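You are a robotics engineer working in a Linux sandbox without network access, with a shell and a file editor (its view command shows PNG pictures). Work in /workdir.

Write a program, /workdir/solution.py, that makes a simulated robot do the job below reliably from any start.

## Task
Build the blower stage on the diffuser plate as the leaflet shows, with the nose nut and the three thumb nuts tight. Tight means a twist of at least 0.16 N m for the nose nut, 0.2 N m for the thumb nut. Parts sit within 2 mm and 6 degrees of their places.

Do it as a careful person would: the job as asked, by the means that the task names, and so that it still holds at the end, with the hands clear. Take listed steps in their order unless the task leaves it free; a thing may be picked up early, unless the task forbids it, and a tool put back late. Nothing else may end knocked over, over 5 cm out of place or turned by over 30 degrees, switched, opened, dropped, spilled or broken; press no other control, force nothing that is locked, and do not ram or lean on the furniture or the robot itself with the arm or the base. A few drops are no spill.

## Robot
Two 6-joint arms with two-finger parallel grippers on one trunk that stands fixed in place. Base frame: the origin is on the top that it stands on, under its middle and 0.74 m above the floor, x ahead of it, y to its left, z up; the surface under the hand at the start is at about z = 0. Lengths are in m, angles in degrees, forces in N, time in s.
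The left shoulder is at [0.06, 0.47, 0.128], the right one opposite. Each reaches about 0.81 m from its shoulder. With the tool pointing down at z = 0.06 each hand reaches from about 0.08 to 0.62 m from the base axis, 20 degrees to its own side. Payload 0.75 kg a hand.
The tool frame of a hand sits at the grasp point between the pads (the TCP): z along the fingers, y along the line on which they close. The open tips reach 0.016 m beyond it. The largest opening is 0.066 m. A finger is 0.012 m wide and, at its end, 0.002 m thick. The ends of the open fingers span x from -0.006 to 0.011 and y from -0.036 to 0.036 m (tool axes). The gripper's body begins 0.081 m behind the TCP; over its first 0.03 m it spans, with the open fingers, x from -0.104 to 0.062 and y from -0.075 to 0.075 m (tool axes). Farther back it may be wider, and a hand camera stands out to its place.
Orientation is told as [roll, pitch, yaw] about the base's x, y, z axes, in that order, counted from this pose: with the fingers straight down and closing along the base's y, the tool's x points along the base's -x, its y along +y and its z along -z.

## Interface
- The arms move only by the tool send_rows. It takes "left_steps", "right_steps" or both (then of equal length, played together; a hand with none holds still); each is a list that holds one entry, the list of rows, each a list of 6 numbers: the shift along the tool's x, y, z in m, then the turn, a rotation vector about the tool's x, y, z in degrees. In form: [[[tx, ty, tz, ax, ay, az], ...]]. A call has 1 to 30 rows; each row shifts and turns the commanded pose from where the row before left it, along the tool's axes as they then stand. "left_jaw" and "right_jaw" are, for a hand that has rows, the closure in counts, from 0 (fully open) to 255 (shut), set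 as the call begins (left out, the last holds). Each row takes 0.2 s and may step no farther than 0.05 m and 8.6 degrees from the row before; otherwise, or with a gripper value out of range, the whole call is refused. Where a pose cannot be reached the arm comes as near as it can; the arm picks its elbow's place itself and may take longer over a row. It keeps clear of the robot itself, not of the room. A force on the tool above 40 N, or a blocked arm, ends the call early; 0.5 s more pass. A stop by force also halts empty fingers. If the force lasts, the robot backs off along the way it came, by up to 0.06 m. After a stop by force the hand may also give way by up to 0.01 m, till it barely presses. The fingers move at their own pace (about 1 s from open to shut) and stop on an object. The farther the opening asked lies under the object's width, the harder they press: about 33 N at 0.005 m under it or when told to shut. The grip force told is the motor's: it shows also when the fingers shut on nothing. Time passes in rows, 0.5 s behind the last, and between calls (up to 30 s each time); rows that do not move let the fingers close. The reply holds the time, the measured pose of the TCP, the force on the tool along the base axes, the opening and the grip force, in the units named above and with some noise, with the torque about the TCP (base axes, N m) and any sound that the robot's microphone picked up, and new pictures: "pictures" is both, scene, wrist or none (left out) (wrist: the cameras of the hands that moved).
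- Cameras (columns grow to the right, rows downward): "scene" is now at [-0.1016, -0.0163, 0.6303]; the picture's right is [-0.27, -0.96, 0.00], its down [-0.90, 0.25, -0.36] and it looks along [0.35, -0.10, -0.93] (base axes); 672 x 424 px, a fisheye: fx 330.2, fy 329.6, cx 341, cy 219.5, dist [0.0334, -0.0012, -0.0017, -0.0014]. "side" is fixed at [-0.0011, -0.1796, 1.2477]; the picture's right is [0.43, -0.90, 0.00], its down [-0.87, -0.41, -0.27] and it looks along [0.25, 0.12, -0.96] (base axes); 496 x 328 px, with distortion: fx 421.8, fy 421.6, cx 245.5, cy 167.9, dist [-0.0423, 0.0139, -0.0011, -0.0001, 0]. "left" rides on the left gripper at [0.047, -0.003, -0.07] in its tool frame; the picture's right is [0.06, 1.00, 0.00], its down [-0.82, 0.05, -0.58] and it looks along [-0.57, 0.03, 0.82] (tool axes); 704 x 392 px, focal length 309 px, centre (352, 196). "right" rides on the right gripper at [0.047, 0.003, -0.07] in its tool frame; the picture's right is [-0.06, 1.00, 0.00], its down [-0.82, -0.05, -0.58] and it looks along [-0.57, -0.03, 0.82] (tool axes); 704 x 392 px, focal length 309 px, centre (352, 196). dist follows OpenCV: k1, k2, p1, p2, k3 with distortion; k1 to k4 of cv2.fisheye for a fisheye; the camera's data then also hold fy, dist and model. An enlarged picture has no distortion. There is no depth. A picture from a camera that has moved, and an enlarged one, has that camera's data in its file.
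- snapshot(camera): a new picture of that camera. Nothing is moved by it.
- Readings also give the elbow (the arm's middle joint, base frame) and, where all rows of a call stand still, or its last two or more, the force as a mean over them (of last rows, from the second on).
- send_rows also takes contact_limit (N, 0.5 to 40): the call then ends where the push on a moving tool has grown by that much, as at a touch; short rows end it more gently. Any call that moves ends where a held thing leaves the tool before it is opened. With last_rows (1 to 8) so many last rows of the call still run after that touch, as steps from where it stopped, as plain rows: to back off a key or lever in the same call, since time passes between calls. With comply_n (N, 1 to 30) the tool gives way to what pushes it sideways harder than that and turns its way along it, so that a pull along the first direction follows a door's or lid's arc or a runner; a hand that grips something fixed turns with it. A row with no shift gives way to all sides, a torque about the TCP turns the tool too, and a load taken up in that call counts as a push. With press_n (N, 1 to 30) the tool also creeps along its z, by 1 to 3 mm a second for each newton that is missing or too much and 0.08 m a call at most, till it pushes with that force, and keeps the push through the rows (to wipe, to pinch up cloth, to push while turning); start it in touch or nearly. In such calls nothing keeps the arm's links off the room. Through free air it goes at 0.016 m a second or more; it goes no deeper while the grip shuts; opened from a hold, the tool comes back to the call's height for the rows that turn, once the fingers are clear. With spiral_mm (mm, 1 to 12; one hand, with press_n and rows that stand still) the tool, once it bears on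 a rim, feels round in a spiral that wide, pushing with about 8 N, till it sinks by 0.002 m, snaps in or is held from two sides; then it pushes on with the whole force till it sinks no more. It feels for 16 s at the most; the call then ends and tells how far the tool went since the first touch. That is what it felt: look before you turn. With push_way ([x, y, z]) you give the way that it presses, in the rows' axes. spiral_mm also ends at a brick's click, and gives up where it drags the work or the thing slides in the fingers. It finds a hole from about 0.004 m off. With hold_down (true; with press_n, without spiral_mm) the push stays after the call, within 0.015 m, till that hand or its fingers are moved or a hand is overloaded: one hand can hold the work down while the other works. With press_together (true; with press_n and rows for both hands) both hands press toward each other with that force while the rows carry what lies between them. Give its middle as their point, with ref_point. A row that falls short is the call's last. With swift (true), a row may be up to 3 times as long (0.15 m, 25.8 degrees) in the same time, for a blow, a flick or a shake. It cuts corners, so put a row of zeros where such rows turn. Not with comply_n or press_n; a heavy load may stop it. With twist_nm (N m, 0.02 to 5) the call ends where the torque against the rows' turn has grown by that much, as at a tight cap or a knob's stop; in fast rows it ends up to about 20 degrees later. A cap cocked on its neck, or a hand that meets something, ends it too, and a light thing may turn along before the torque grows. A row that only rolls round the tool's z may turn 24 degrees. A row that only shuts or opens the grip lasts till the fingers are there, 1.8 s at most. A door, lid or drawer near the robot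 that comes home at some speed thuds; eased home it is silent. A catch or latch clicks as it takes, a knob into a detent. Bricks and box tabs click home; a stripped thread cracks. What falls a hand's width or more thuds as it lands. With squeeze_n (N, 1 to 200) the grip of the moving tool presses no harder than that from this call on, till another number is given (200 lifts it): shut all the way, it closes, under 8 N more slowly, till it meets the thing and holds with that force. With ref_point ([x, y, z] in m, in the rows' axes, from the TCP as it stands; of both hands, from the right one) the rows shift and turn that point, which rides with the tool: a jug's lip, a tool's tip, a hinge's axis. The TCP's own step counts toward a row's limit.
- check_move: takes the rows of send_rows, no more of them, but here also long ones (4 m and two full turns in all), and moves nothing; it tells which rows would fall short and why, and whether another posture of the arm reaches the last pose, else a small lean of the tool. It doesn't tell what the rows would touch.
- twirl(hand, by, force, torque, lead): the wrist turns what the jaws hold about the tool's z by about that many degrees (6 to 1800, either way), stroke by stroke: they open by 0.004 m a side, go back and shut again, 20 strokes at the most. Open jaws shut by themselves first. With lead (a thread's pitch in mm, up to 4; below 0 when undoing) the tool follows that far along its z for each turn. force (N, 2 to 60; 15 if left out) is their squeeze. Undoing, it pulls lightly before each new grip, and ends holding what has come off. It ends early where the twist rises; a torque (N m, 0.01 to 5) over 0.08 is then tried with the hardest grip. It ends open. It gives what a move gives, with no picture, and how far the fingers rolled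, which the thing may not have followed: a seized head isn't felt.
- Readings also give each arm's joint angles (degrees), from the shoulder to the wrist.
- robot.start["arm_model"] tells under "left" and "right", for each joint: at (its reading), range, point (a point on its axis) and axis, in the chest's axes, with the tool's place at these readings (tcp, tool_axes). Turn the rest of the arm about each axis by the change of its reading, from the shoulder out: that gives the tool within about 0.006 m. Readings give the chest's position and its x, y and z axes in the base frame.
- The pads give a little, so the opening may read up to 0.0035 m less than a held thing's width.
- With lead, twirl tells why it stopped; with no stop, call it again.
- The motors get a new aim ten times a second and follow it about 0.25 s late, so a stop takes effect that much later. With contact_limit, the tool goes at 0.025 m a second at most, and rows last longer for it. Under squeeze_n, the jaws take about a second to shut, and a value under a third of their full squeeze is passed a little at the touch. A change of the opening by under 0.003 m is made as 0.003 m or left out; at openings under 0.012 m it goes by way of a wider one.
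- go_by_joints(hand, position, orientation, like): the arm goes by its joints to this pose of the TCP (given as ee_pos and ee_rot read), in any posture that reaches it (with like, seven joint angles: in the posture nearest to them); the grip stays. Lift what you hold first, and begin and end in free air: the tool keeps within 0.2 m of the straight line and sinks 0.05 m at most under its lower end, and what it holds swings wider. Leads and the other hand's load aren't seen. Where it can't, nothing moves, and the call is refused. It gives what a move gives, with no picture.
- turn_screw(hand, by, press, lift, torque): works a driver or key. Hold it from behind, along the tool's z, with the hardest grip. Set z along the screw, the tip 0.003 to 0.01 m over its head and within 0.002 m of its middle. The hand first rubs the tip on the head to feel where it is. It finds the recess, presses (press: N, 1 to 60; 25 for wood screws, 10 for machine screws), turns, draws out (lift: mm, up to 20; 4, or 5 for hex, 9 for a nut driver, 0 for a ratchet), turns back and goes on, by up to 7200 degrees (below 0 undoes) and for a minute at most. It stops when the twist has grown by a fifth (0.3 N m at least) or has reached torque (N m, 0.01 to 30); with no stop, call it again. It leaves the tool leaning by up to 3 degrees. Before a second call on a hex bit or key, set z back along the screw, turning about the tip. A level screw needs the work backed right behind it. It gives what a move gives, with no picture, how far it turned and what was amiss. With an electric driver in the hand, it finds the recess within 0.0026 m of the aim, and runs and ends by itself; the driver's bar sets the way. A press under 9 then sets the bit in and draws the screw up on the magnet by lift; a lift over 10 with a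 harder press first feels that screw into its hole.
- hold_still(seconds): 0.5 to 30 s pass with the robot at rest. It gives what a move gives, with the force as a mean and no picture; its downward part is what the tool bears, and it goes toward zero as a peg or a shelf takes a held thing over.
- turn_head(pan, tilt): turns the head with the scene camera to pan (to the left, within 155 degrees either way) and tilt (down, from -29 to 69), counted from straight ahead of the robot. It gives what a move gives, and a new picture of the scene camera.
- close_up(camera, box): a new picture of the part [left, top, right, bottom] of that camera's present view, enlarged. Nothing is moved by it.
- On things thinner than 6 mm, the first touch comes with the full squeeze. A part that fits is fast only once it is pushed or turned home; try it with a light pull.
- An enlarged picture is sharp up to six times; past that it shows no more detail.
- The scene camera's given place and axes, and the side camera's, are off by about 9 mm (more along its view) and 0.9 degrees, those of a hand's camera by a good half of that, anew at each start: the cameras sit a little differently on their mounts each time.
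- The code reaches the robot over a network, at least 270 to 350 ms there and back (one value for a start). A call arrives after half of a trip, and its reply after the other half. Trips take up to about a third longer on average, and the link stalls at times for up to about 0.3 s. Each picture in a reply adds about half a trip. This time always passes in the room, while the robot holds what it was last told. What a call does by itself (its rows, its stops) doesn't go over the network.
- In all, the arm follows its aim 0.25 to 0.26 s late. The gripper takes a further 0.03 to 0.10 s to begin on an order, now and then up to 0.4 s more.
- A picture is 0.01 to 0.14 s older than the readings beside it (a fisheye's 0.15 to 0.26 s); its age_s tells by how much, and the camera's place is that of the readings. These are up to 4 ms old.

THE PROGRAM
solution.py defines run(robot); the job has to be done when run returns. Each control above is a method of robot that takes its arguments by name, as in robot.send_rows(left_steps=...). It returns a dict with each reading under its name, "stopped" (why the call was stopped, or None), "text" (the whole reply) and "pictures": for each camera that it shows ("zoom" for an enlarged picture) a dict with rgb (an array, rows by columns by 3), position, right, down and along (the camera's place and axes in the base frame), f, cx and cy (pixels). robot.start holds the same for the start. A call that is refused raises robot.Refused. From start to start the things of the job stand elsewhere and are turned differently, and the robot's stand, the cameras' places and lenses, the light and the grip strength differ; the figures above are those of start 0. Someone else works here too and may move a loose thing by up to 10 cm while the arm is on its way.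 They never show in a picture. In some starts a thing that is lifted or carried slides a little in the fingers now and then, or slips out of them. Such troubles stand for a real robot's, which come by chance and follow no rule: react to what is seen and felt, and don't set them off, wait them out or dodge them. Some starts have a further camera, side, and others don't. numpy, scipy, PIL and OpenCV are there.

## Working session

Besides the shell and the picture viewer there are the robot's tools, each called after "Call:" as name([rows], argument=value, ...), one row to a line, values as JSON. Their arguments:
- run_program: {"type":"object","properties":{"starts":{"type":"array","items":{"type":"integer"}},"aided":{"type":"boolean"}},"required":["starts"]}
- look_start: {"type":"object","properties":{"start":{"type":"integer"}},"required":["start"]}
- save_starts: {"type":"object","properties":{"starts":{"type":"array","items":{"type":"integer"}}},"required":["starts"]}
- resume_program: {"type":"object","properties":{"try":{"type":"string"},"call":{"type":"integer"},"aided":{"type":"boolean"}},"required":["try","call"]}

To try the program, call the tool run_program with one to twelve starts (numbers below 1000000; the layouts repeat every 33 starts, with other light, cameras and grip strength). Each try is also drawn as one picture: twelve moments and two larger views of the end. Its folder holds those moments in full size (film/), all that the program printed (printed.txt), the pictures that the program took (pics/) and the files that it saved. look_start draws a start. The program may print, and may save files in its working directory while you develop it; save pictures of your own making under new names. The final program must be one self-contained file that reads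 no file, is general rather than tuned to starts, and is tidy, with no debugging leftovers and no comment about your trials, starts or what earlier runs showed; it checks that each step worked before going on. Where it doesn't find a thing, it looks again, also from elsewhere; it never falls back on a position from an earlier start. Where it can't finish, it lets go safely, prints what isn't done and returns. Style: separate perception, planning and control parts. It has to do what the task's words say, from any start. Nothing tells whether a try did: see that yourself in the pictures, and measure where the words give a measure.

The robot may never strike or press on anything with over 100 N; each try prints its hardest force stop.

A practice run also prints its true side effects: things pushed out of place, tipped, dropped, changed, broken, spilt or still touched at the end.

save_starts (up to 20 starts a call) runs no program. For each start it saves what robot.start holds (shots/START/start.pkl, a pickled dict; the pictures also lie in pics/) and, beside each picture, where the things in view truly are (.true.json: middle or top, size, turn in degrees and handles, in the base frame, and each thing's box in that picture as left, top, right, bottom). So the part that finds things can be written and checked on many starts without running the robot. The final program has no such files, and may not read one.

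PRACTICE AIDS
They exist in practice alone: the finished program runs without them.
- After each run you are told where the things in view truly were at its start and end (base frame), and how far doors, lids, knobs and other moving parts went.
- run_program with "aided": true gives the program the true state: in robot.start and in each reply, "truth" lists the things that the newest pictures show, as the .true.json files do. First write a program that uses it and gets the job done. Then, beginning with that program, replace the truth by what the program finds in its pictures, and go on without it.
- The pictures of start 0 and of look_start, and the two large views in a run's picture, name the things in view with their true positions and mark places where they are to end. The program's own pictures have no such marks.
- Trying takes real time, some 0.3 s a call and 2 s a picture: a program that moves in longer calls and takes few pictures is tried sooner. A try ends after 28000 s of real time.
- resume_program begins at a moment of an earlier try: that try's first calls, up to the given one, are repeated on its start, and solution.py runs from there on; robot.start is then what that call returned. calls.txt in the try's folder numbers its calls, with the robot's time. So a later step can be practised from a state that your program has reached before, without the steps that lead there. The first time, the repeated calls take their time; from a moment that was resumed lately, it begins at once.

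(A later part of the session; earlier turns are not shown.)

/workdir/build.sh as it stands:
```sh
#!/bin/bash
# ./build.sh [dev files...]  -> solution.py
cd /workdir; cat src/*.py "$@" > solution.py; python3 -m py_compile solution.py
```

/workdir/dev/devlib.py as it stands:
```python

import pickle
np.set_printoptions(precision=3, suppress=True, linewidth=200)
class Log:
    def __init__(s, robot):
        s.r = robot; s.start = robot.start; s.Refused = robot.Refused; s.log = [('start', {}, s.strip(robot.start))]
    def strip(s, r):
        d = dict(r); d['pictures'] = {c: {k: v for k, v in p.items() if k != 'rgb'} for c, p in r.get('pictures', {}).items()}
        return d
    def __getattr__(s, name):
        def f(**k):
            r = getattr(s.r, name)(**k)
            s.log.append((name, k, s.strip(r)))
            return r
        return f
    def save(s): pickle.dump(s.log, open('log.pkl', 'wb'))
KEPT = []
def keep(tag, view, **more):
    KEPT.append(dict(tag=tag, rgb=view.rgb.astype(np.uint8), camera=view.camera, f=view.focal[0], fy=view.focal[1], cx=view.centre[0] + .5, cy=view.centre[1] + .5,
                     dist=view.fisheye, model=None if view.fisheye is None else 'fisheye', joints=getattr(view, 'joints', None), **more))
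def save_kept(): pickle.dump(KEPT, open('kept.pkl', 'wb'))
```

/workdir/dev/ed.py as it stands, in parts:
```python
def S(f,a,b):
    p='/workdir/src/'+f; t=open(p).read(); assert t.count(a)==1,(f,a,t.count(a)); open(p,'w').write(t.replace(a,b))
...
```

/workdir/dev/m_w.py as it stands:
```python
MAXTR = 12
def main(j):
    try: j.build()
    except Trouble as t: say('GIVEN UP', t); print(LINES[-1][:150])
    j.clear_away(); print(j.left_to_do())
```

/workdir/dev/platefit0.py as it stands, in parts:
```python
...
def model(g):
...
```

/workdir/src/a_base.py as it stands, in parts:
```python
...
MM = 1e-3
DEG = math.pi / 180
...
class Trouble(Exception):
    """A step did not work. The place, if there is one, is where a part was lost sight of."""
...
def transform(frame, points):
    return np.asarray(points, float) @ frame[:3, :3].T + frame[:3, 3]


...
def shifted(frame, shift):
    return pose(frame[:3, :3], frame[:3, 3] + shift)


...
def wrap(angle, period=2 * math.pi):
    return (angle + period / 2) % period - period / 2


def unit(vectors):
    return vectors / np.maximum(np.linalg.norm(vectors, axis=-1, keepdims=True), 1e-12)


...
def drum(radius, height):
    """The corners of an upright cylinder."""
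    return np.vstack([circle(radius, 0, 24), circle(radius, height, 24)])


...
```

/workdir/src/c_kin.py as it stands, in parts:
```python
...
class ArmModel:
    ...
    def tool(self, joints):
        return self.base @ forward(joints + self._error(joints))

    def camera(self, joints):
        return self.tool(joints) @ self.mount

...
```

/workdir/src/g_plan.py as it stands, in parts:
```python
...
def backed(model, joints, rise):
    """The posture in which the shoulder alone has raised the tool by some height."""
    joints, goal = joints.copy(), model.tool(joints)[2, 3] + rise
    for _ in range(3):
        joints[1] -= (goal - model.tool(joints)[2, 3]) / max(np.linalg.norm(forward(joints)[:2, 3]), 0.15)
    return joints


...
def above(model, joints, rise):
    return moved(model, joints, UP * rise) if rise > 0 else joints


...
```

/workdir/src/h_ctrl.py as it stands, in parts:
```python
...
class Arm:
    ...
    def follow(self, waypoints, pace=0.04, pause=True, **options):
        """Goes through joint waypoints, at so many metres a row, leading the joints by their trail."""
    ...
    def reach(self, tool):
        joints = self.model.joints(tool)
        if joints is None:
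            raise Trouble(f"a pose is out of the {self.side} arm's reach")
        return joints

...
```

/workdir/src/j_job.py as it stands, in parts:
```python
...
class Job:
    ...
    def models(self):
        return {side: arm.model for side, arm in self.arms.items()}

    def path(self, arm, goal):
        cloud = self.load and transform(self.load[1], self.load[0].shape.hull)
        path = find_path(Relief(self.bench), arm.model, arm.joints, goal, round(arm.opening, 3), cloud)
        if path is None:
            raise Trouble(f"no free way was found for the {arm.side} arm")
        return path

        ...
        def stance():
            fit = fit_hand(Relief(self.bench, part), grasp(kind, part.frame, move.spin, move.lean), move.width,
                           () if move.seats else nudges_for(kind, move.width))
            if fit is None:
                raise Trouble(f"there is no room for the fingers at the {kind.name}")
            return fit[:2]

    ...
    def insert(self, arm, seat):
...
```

```bash
cd /workdir && cat dev/ed.py && python3 - <<'EOF'
import sys; sys.path.insert(0,'dev')
from ed import *
S('b_parts.py', """            self.tiers.append(transform(seat, np.vstack([drum(12.1 * MM, top), drum(15.5 * MM, top) - [16 * MM, 0, 0]])))
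""", """            body = np.vstack([drum(12.1 * MM, top), drum(15.5 * MM, top) - [16 * MM, 0, 0]])
            self.tiers.append(transform(seat, body))
""")
S('e_map.py', """        if len(chosen) < 6 and all(abs(wrap(values[2] - other[2], period * DEG)) > period * DEG / 9 for other in chosen):
            chosen.append(values)
    for values in chosen:
""", """        if all(abs(wrap(values[2] - other[2], period * DEG)) > period * DEG / 9 for other in chosen):
            chosen.append(values)
    for values in chosen[:6]:
""")
S('g_plan.py', """    joints = model.joints(shifted(tool, point - camera[:3, :3] @ unit(np.array([0, row, 1])) * distance - camera[:3, 3]))
""", """    eye = point - camera[:3, :3] @ unit(np.array([0, row, 1])) * distance
    joints = model.joints(shifted(tool, eye - camera[:3, 3]))
""")
S('g_plan.py', """        reaches = np.array([np.linalg.norm((places - model.base[:3, 3])[:, :2], axis=1) for model in self.models.values()])
""", """        reaches = np.array([np.hypot(*(places - model.base[:3, 3]).T[:2]) for model in self.models.values()])
""")
S('j_job.py', """            return (arm.tool @ held)[2, 3] < place[2] - 2.5 * MM or arm.tool[:3, 2] @ stance[:3, 2] < math.cos(2.5 * DEG)
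""", """            sunk = (arm.tool @ held)[2, 3] < place[2] - 2.5 * MM
            return sunk or arm.tool[:3, 2] @ stance[:3, 2] < math.cos(2.5 * DEG)
""")
S('j_job.py', """                arm.follow([above(arm.model, arm.joints, 10 * MM), backed(arm.model, arm.reach(stance), 8 * MM)], rest=0)
""", """                over = backed(arm.model, arm.reach(stance), 8 * MM)
                arm.follow([above(arm.model, arm.joints, 10 * MM), over], rest=0)
""")
S('j_job.py', """    except Trouble as trouble:
        print(f"The work was stopped: {trouble}.")
""", """    except Exception as error:
        print(f"The work was stopped: {error}.")
""")
EOF
cat src/*.py | awk 'length>120'; ./build.sh && python3 dev/lint.py; cat src/c_kin.py src/d_see.py
```

```text
def S(f,a,b):
    p='/workdir/src/'+f; t=open(p).read(); assert t.count(a)==1,(f,a,t.count(a)); open(p,'w').write(t.replace(a,b))
def C(f,a,b,new):
    p='/workdir/src/'+f; t=open(p).read(); i=t.index(a); j=t.index(b,i); open(p,'w').write(t[:i]+new+t[j:])
stored, never read set()
unknown attrs ['CELL', 'CORNER', 'FLOOR', 'MARGINS', 'OFFSETS', 'ROOMY', 'Refused', 'SHARP', 'SIZE', 'SPREAD', 'STAGE', 'TIGHT', 'WIDE', 'as_euler', 'as_matrix', 'as_rotvec', 'cached_property', 'check_move', 'equations', 'from_euler', 'from_matrix', 'go_by_joints', 'hold_still', 'lru_cache', 'send_rows', 'start', 'turn_head', 'vertices', 'x']
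lines 2250 long []

# ======================================================================================
# Kinematics: the arms as they are read, and as the hand cameras show them to be.
# ======================================================================================

UPPER_ARM = np.array([0.05955, 0.0, 0.3])
FOREARM = 0.3
HAND = 0.1998
ELBOW_CRANK = math.atan2(UPPER_ARM[0], UPPER_ARM[2])
JOINT_LOW = np.radians([-175, -100, 14, -170, -100, -172])
JOINT_HIGH = np.radians([175, 68, 170, 170, 122, 172])


def arm_frames(joints):
    """The elbow, the wrist and the tool pose, seen from the shoulder."""
    axes = rot_z(joints[0]) @ rot_y(joints[1])
    elbow = axes @ UPPER_ARM
    axes = axes @ rot_y(joints[2])
    wrist = elbow + axes[:, 2] * FOREARM
    axes = axes @ rot_z(joints[3]) @ rot_y(joints[4]) @ rot_z(joints[5])
    return elbow, wrist, pose(axes, wrist + axes[:, 2] * HAND)


def forward(joints):
    return arm_frames(joints)[2]


def shoulder_and_elbow(reach, height):
    """The two joint angles that bring the wrist to this reach and height, or None."""
    upper = np.linalg.norm(UPPER_ARM)
    cosine = (reach ** 2 + height ** 2 - upper ** 2 - FOREARM ** 2) / (2 * upper * FOREARM)
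    if abs(cosine) > 1:
        return None
    bend = math.acos(cosine)
    inner = math.atan2(FOREARM * math.sin(bend), upper + FOREARM * math.cos(bend))
    return math.atan2(reach, height) - inner - ELBOW_CRANK, bend + ELBOW_CRANK


def backward(tool):
    """The joints for a tool pose seen from the shoulder, or None."""
    wrist = tool[:3, 3] - tool[:3, 2] * HAND
    pair = shoulder_and_elbow(math.hypot(wrist[0], wrist[1]), wrist[2])
    if pair is None:
        return None
    waist = math.atan2(wrist[1], wrist[0])
    rest = (rot_z(waist) @ rot_y(sum(pair))).T @ tool[:3, :3]
    return np.array([waist, *pair, math.atan2(rest[1, 2], rest[0, 2]),
                     math.acos(np.clip(rest[2, 2], -1, 1)), math.atan2(rest[2, 1], -rest[2, 0])])


def blend(first, second, share):
    """Joints between two postures, such that the wrist keeps its level and the tool its lean."""
    joints = first + (second - first) * share
    wrist_a, wrist_b = arm_frames(first)[1], arm_frames(second)[1]
    ends = np.array([[math.hypot(w[0], w[1]), w[2]] for w in (wrist_a, wrist_b)])
    pair = shoulder_and_elbow(*(ends[0] + (ends[1] - ends[0]) * share))
    if pair is not None:
        joints[4] += joints[1] + joints[2] - sum(pair)
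        joints[1:3] = pair
    return joints


def camera_mount(side):
    """Where a hand's camera is meant to sit in the tool frame."""
    sign = 1 if side == "right" else -1
    along = unit(np.array([-0.574, -0.035 * sign, 0.818]))
    right = unit(np.array([-0.060 * sign, 0.998, 0.001 * sign]))
    down = unit(np.cross(along, right))
    return pose(np.c_[np.cross(down, along), down, along], [0.0473, 0.0028 * sign, -0.0702])


class ArmModel:
    """Maps an arm's joint readings to true poses in the plate's frame.

    The unknowns are the joints' offsets, their sag, the shoulder's pose and the camera's seat.
    They are fitted to the camera poses that pictures of the plate give.
    """

    SPREAD = np.r_[np.radians([1.5, 1.5, 1.5, 4, 4, 4]), np.radians([0.3, 0.3, 0.3]),
                   [0.015] * 3, np.radians([0.7, 0.7, 1.5]), [0.004] * 3, np.radians([0.5] * 3)]
    FLOOR = np.r_[[0.15 * MM] * 3, [0.04 * DEG] * 3]

    def __init__(self, side, shoulder):
        self.rough_base, self.rough_mount = shoulder, camera_mount(side)
        self.sightings = []
        self._adopt(np.zeros(len(self.SPREAD)))

    def _adopt(self, unknowns):
        self.unknowns = unknowns
        values = unknowns * self.SPREAD
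        self.offsets, self.sag = values[:6], values[6:9]
        self.base = nudged(self.rough_base, values[9:15])
        self.mount = nudged(self.rough_mount, values[15:21])

    def _error(self, joints):
        upper, fore = math.sin(joints[1] + ELBOW_CRANK), math.sin(joints[1] + joints[2])
        hand = math.sin(joints[1] + joints[2] + joints[4])
        return self.offsets + np.array([0, self.sag[0] * (upper + 0.6 * fore), self.sag[1] * fore,
                                        0, self.sag[2] * hand, 0])

    def tool(self, joints):
        return self.base @ forward(joints + self._error(joints))

    def camera(self, joints):
        return self.tool(joints) @ self.mount

    def links(self, joints):
        """The true places of the shoulder, the elbow and the wrist."""
        elbow, wrist, _ = arm_frames(joints + self._error(joints))
        return transform(self.base, [np.zeros(3), elbow, wrist])

    def joints(self, tool):
        """The readings at which the tool truly has this pose, or None if it is out of reach."""
        true = backward(inverse(self.base) @ tool)
        if true is None:
            return None
        joints = true - self._error(true - self._error(true))
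        return joints if np.all((joints > JOINT_LOW) & (joints < JOINT_HIGH)) else None

    def learn(self, joints, camera, covariance):
        """Takes in one camera pose, seen at these joint readings, and fits the unknowns anew."""
        weight = np.linalg.cholesky(np.linalg.inv(covariance + np.diag(self.FLOOR ** 2))).T
        self.sightings.append((joints, camera, weight))

        def misfit(unknowns):
            self._adopt(unknowns)
            return np.concatenate([unknowns] + [w @ step_between(seen, self.camera(q))
                                                for q, seen, w in self.sightings])

        self._adopt(least_squares(misfit, self.unknowns, loss="soft_l1", f_scale=3, max_nfev=8).x)


# ======================================================================================
# Perception: pictures, and models laid over their edges.
# ======================================================================================

class View:
    """A picture together with the pose of its camera."""

    def __init__(self, picture, camera):
        self.rgb = np.ascontiguousarray(picture["rgb"], np.float32)
        self.camera = camera
        self.focal = np.array([picture["f"], picture.get("fy", picture["f"])])
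        self.centre = np.array([picture["cx"], picture["cy"]]) - 0.5
        self.fisheye = picture["dist"] if picture.get("model") == "fisheye" else None
        self.size = np.array(self.rgb.shape[1::-1])
        self._tensors = {}

    def tones(self):
        return 16 * np.sqrt(self.rgb)

    @property
    def eye(self):
        return self.camera[:3, 3]

    def project(self, points):
        local = (np.asarray(points, float) - self.eye) @ self.camera[:3, :3]
        if self.fisheye is None:
            flat = local[..., :2] / np.maximum(local[..., 2:], 1e-3)
        else:
            angle = np.arctan2(np.linalg.norm(local[..., :2], axis=-1), local[..., 2])
            bent = angle * (1 + sum(k * angle ** (2 * i + 2) for i, k in enumerate(self.fisheye)))
            flat = unit(local[..., :2]) * bent[..., None]
        return flat * self.focal + self.centre

    def ground(self, pixels, height):
        """Where the rays of these pixels meet a level plane. Not for a fisheye."""
        flat = (np.asarray(pixels, float) - self.centre) / self.focal
        rays = np.concatenate([flat, np.ones_like(flat[..., :1])], -1) @ self.camera[:3, :3].T
        return self.eye + rays * (height - self.eye[2]) / np.minimum(rays[..., 2:], -1e-3)

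    def shows(self, pixels, margin=2):
        return np.all((pixels >= margin) & (pixels <= self.size - 1 - margin), axis=-1)

    def sample(self, image, pixels):
        pixels = pixels.astype(np.float32)
        return cv2.remap(image, pixels[..., 0], pixels[..., 1], cv2.INTER_LINEAR)

    def pixels_per_mm(self, point):
        local = (point - self.eye) @ self.camera[:3, :3]
        return self.focal[0] * MM / max(local[2], 0.02)

    def contrast(self, blur):
        """The products xx, xy and yy of the picture's slopes, summed over its colours."""
        blur = round(blur * 2) / 2
        if blur not in self._tensors:
            smooth = cv2.GaussianBlur(self.tones, (0, 0), blur)
            x, y = cv2.Sobel(smooth, -1, 1, 0) * blur / 8, cv2.Sobel(smooth, -1, 0, 1) * blur / 8
            self._tensors[blur] = np.dstack([(x * x).sum(2), (x * y).sum(2), (y * y).sum(2)])
        return self._tensors[blur]

    def covered(self, bodies, margin=0.0, slack=0.0):
        """A mask of the pixels that these convex clouds hide, with a margin in pixels and a slack in m."""
        mask = np.zeros(self.rgb.shape[:2], np.uint8)
        for body in bodies:
            depths = (body - self.eye) @ self.camera[:3, 2] - 0.012
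            ahead, behind = depths > 0, depths <= 0
            if not ahead.any():
                continue
            shares = depths[ahead, None] / (depths[ahead, None] - depths[behind])
            cut = body[ahead, None] + (body[behind] - body[ahead, None]) * shares[..., None]
            hull = cv2.convexHull(np.round(self.project(np.vstack([body[ahead], *cut]))).astype(np.int32))
            rim = margin + slack * self.focal[0] / max(depths.mean(), 0.1)
            cv2.fillConvexPoly(mask, hull, 1)
            cv2.polylines(mask, [hull], True, 1, max(1, round(2 * rim)))
        return mask


def told_camera(picture):
    """A camera's pose in the base frame, as the robot tells it."""
    u, _, v = np.linalg.svd(np.c_[picture["right"], picture["down"], picture["along"]])
    return pose(u @ v, picture["position"])


def plate_outline():
    """The edges of the plate's bright top, which lies to the right of the way that each runs."""
    rim, ways = ring(PLATE_RADIUS, PLATE_TOP, 150)
    return joined([border(transform(pocket, POCKET_CORNERS), 2.5 * MM) for pocket in POCKETS]
                  + [ring(BORE_RADIUS, PLATE_TOP, 80), (rim, -ways)])


def profiles(view, image, points, ways, reach, hidden):
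    """Cuts through the image across model edges, from their left to their right as seen from above.

    Gives the pixels of the points, the cuts' directions, the steps along them, the image's slope
    at each step, and which cuts are in free view.
    """
    pixels = view.project(points)
    along = unit(view.project(points + ways * 0.1 * MM) - pixels)
    across = np.c_[-along[:, 1], along[:, 0]]
    steps = np.arange(-reach - 3, reach + 3.1, 0.5)
    cuts = pixels[:, None] + across[:, None] * steps[None, :, None]
    values = sum(view.sample(image, cuts + along[:, None] * side) for side in (-1, 0, 1)) / 3
    free = view.shows(cuts[:, 0]) & view.shows(cuts[:, -1])
    if hidden is not None:
        free &= view.sample(hidden, pixels[None])[0] == 0
    return pixels, across, steps, 2 * gaussian_filter1d(values, 1.6, axis=1, order=1), free


def peaks_of(strength, steps, reach):
    middle = strength[:, 1:-1]
    peaks = (middle >= strength[:, :-2]) & (middle > strength[:, 2:]) & (abs(steps[1:-1]) <= reach)
    return np.pad(peaks, ((0, 0), (1, 1)))


def peak_place(strength, steps, index):
    index = np.clip(index, 1, len(steps) - 2)
    before, top, after = (strength[np.arange(len(index)), index + k] for k in (-1, 0, 1))
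    return steps[index] + 0.25 * np.clip((before - after) / np.minimum(before - 2 * top + after, -1e-6), -1, 1)


def solve_edges(misfit, unknowns, spread, scale):
    """Robust Gauss-Newton steps under a prior about zero. Gives the unknowns and their covariance."""
    prior = np.diag(1 / spread ** 2)
    for _ in range(3):
        errors = misfit(unknowns)
        slopes = np.stack([(misfit(unknowns + step) - errors) / 1e-5 for step in np.eye(len(spread)) * 1e-5], 1)
        weights = 1 / (1 + (errors / scale) ** 2) ** 2 / (2.5 * scale) ** 2
        covariance = np.linalg.inv(slopes.T @ (slopes * weights[:, None]) + prior)
        unknowns = unknowns - covariance @ (slopes.T @ (weights * errors) + prior @ unknowns)
    return unknowns, covariance


def fit_camera(view, doubt, blockers=()):
    """Corrects a view's camera pose by the plate's edges, which may lie up to doubt pixels off.

    Gives the covariance of the pose, or None if the plate is not made out.
    """
    points, ways = plate_outline()
    grey = view.rgb.mean(2)
    hidden = view.covered(blockers, 3)
    start, unknowns = view.camera, np.zeros(7)
    spread = np.r_[[20 * MM] * 3, [3 * DEG] * 3, 0.5]
    for reach in [r for r in (16, 11, 7, 4.5) if r <= doubt] + [3, 2, 2]:
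        pixels, across, steps, slope, free = profiles(view, grey, points, ways, reach, hidden)
        peaks = peaks_of(slope, steps, reach) & (slope > np.maximum(4, 0.4 * slope.max(1))[:, None])
        found = free & peaks.any(1)
        if found.sum() < 60:
            view.camera = start
            return None
        last = len(steps) - 1 - np.argmax(peaks[:, ::-1], 1)
        edges = pixels + across * peak_place(slope, steps, last)[:, None]

        def misfit(values):
            view.camera = nudged(start, values[:6])
            return ((view.project(points[found]) - edges[found]) * across[found]).sum(1) - values[6]

        unknowns, covariance = solve_edges(misfit, unknowns, spread, max(0.35, reach / 4))
        errors = misfit(unknowns)
    if (abs(errors) < 0.6).sum() < max(60, 0.45 * free.sum()):
        view.camera = start
        return None
    return covariance[:6, :6]


def search_plate(view, middle, half_width, turn):
    """Looks for the pattern of pockets near a point, and turned up to an angle. Gives the plate's pose."""
    count = round(half_width / MM) + 100
    offsets = np.arange(-count, count + 1) * MM
    grid = np.stack(np.broadcast_arrays(middle[0] + offsets[None], middle[1] + offsets[:, None], PLATE_TOP), -1)
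    pixels = view.project(grid)
    valid = view.shows(pixels).astype(np.float32)
    bright = np.clip((view.sample(view.rgb.mean(2), pixels) - 110) / 50, -1, 1) * valid
    bright -= valid * cv2.blur(bright, (25, 25)) / np.maximum(cv2.blur(valid, (25, 25)), 0.1)
    best = None
    for yaw in np.arange(-turn, turn + 1e-6, 2 * DEG):
        pattern = np.ones((201, 201), np.float32)
        for pocket in POCKETS:
            outline = transform(pose(rot_z(yaw)) @ pocket, POCKET_CORNERS)[:, :2] / MM + 100
            cv2.fillPoly(pattern, [np.round(outline * 16).astype(np.int32)], -1, shift=4)
        cv2.circle(pattern, (100, 100), round(BORE_RADIUS / MM), -1, -1)
        scores = cv2.matchTemplate(bright, pattern - cv2.blur(pattern, (25, 25)), cv2.TM_CCORR)
        _, score, _, (column, row) = cv2.minMaxLoc(scores)
        if best is None or score > best[0]:
            best = score, pose(rot_z(yaw), grid[row + 100, column + 100] * [1, 1, 0])
    return best[1]


def free_edges(view, shape, frame, hidden):
    """The edges of a shape that the view should show: their points and ways, in the shape's frame."""
    points, ways = shape.edges(transform(inverse(frame), view.eye))
    pixels = view.project(transform(frame, points))
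    free = view.shows(pixels, 5)
    if hidden is not None:
        free &= view.sample(hidden, pixels[None])[0] == 0
    return points[free], ways[free]


def slide_over(view, shape, frame, axes, span, hidden):
    """Slides a shape along two axes to where its edges lie best on the picture's. Gives a score and the pose."""
    points, ways = free_edges(view, shape, frame, hidden)
    if len(points) < 25:
        return 0.0, frame
    points, ways = transform(frame, points), ways @ frame[:3, :3].T
    pixels = view.project(points)
    along = unit(view.project(points + ways * 0.1 * MM) - pixels)
    scale = view.pixels_per_mm(frame[:3, 3])
    step = max(0.35 * MM, 1.2 * MM / scale, span / 14)
    shifts = np.stack(np.meshgrid(*[np.arange(-round(span / step), round(span / step) + 1) * step] * 2), -1)
    shifts = shifts.reshape(-1, 2)
    slopes = np.stack([(view.project(points + axis * MM) - pixels) / MM for axis in axes])
    tensor = view.sample(view.contrast(max(1.0, 0.45 * step / MM * scale)), pixels + np.tensordot(shifts, slopes, 1))
    x, y = along.T
    across = np.sqrt(np.maximum(tensor[..., 0] * y * y - 2 * tensor[..., 1] * x * y + tensor[..., 2] * x * x, 0))
    aside = np.sqrt(np.maximum(tensor[..., 0] + tensor[..., 2] - across ** 2, 0))
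    clean = np.maximum(across - 1.5 * aside, 0)
    scores = (clean / (clean + 5)).mean(1)
    return scores.max(), shifted(frame, shifts[scores.argmax()] @ np.array(axes))


class Fit:
    """A shape laid over a picture: its pose, and the share of its edges that were found."""

    def __init__(self, frame, share=0.0):
        self.frame, self.share = frame, share


def fit_shape(view, shape, frame, pivot, spread, hidden, expected=None):
    """Draws a shape onto the picture's edges.

    It may shift along and turn about the pivot's axes; spread tells how far from the expected pose.
    """
    expected = frame if expected is None else expected
    arm = inverse(pivot) @ expected
    unknowns = step_between(pivot, frame @ inverse(arm))
    scale = view.pixels_per_mm(frame[:3, 3])
    tight = max(1.5, 0.22 * scale)
    for reach in (max(3.0, 0.9 * scale), max(2.5, 0.5 * scale), max(2.0, 0.35 * scale), tight):
        points, ways = free_edges(view, shape, frame, hidden)
        if len(points) < 25:
            return Fit(frame)
        pixels, across, steps, slope, free = profiles(view, view.tones, transform(frame, points),
                                                      ways @ frame[:3, :3].T, reach, None)
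        strength = np.linalg.norm(slope, axis=2)
        peaks = peaks_of(strength, steps, reach) & (strength > 3)
        found = free & peaks.any(1)
        if found.sum() < 15:
            return Fit(frame)
        best = np.argmax(peaks * np.sqrt(strength) * np.exp(-0.5 * (steps / (0.6 * reach)) ** 2), 1)
        edges = pixels + across * peak_place(strength, steps, best)[:, None]

        def misfit(values):
            seen = view.project(transform(nudged(pivot, values) @ arm, points[found]))
            return ((seen - edges[found]) * across[found]).sum(1)

        unknowns = solve_edges(misfit, unknowns, np.asarray(spread), reach / 3)[0]
        frame = nudged(pivot, unknowns) @ arm
    return Fit(frame, (abs(misfit(unknowns)) < 0.5 * tight).sum() / len(points))


def swivelled(shape, frame, angle):
    """A shape's pose after a turn about the vertical through its middle."""
    middle = transform(frame, UP * shape.height / 2)
    return pose(rot_z(angle), middle) @ pose(None, -middle) @ frame


def refit_resting(view, shape, frame, hidden, span=4 * MM, turn=0.0):
    """Fits a shape that rests near a known pose, turned about the vertical by an angle at most."""
    tries = [slide_over(view, shape, swivelled(shape, frame, angle), np.eye(3)[:2], span, hidden)
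             for angle in np.linspace(-turn, turn, 1 + 2 * math.ceil(turn / (60 * MM / shape.radius * DEG)))]
    spread = [5 * MM, 5 * MM, 0.7 * MM, 0.3 * DEG, 0.3 * DEG, 10 * DEG]
    fits = [fit_shape(view, shape, start, pose(None, start[:3, 3]), spread, hidden)
            for _, start in sorted(tries, key=lambda entry: -entry[0])[:2]]
    return max(fits, key=lambda fit: fit.share)


def fit_held(view, kind, tool, opening, expected):
    """Fits the part between the fingers. It may have slid along them, or swung about their closing line."""
    hidden = view.covered(fingers(tool, opening), 0.6 * view.pixels_per_mm(tool[:3, 3]))
    pivot = nudged(tool, np.r_[TIPS, 0, 0, 0])
    arm = inverse(pivot) @ expected
    spread = [4 * MM, 0.7 * MM, 4 * MM, 1.5 * DEG, 8 * DEG, 2 * DEG]
    tries = [slide_over(view, kind.shape, pivot @ pose(rot_y(swing * DEG)) @ arm, tool[:3, [0, 2]].T, 5 * MM, hidden)
             for swing in (0, -3, 3, -7, 7, -12, 12, -18, 18)]
    starts = [expected] + [start for _, start in sorted(tries, key=lambda entry: -entry[0])[:3]]
    return max((fit_shape(view, kind.shape, start, pivot, spread, hidden, expected) for start in starts),
               key=lambda fit: fit.share)
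```

```bash
cd /workdir && python3 - <<'EOF'
import sys; sys.path.insert(0,'dev')
from ed import *
S('j_job.py', """            except Trouble as error:
                trouble = error
        print(""", """            except Exception as error:
                trouble = Trouble(str(error))
        print(""")
EOF
cp -r src bak/src_038 && ./build.sh dev/devlib.py dev/wrap.py dev/m_w.py
```

```text
(no output)
```

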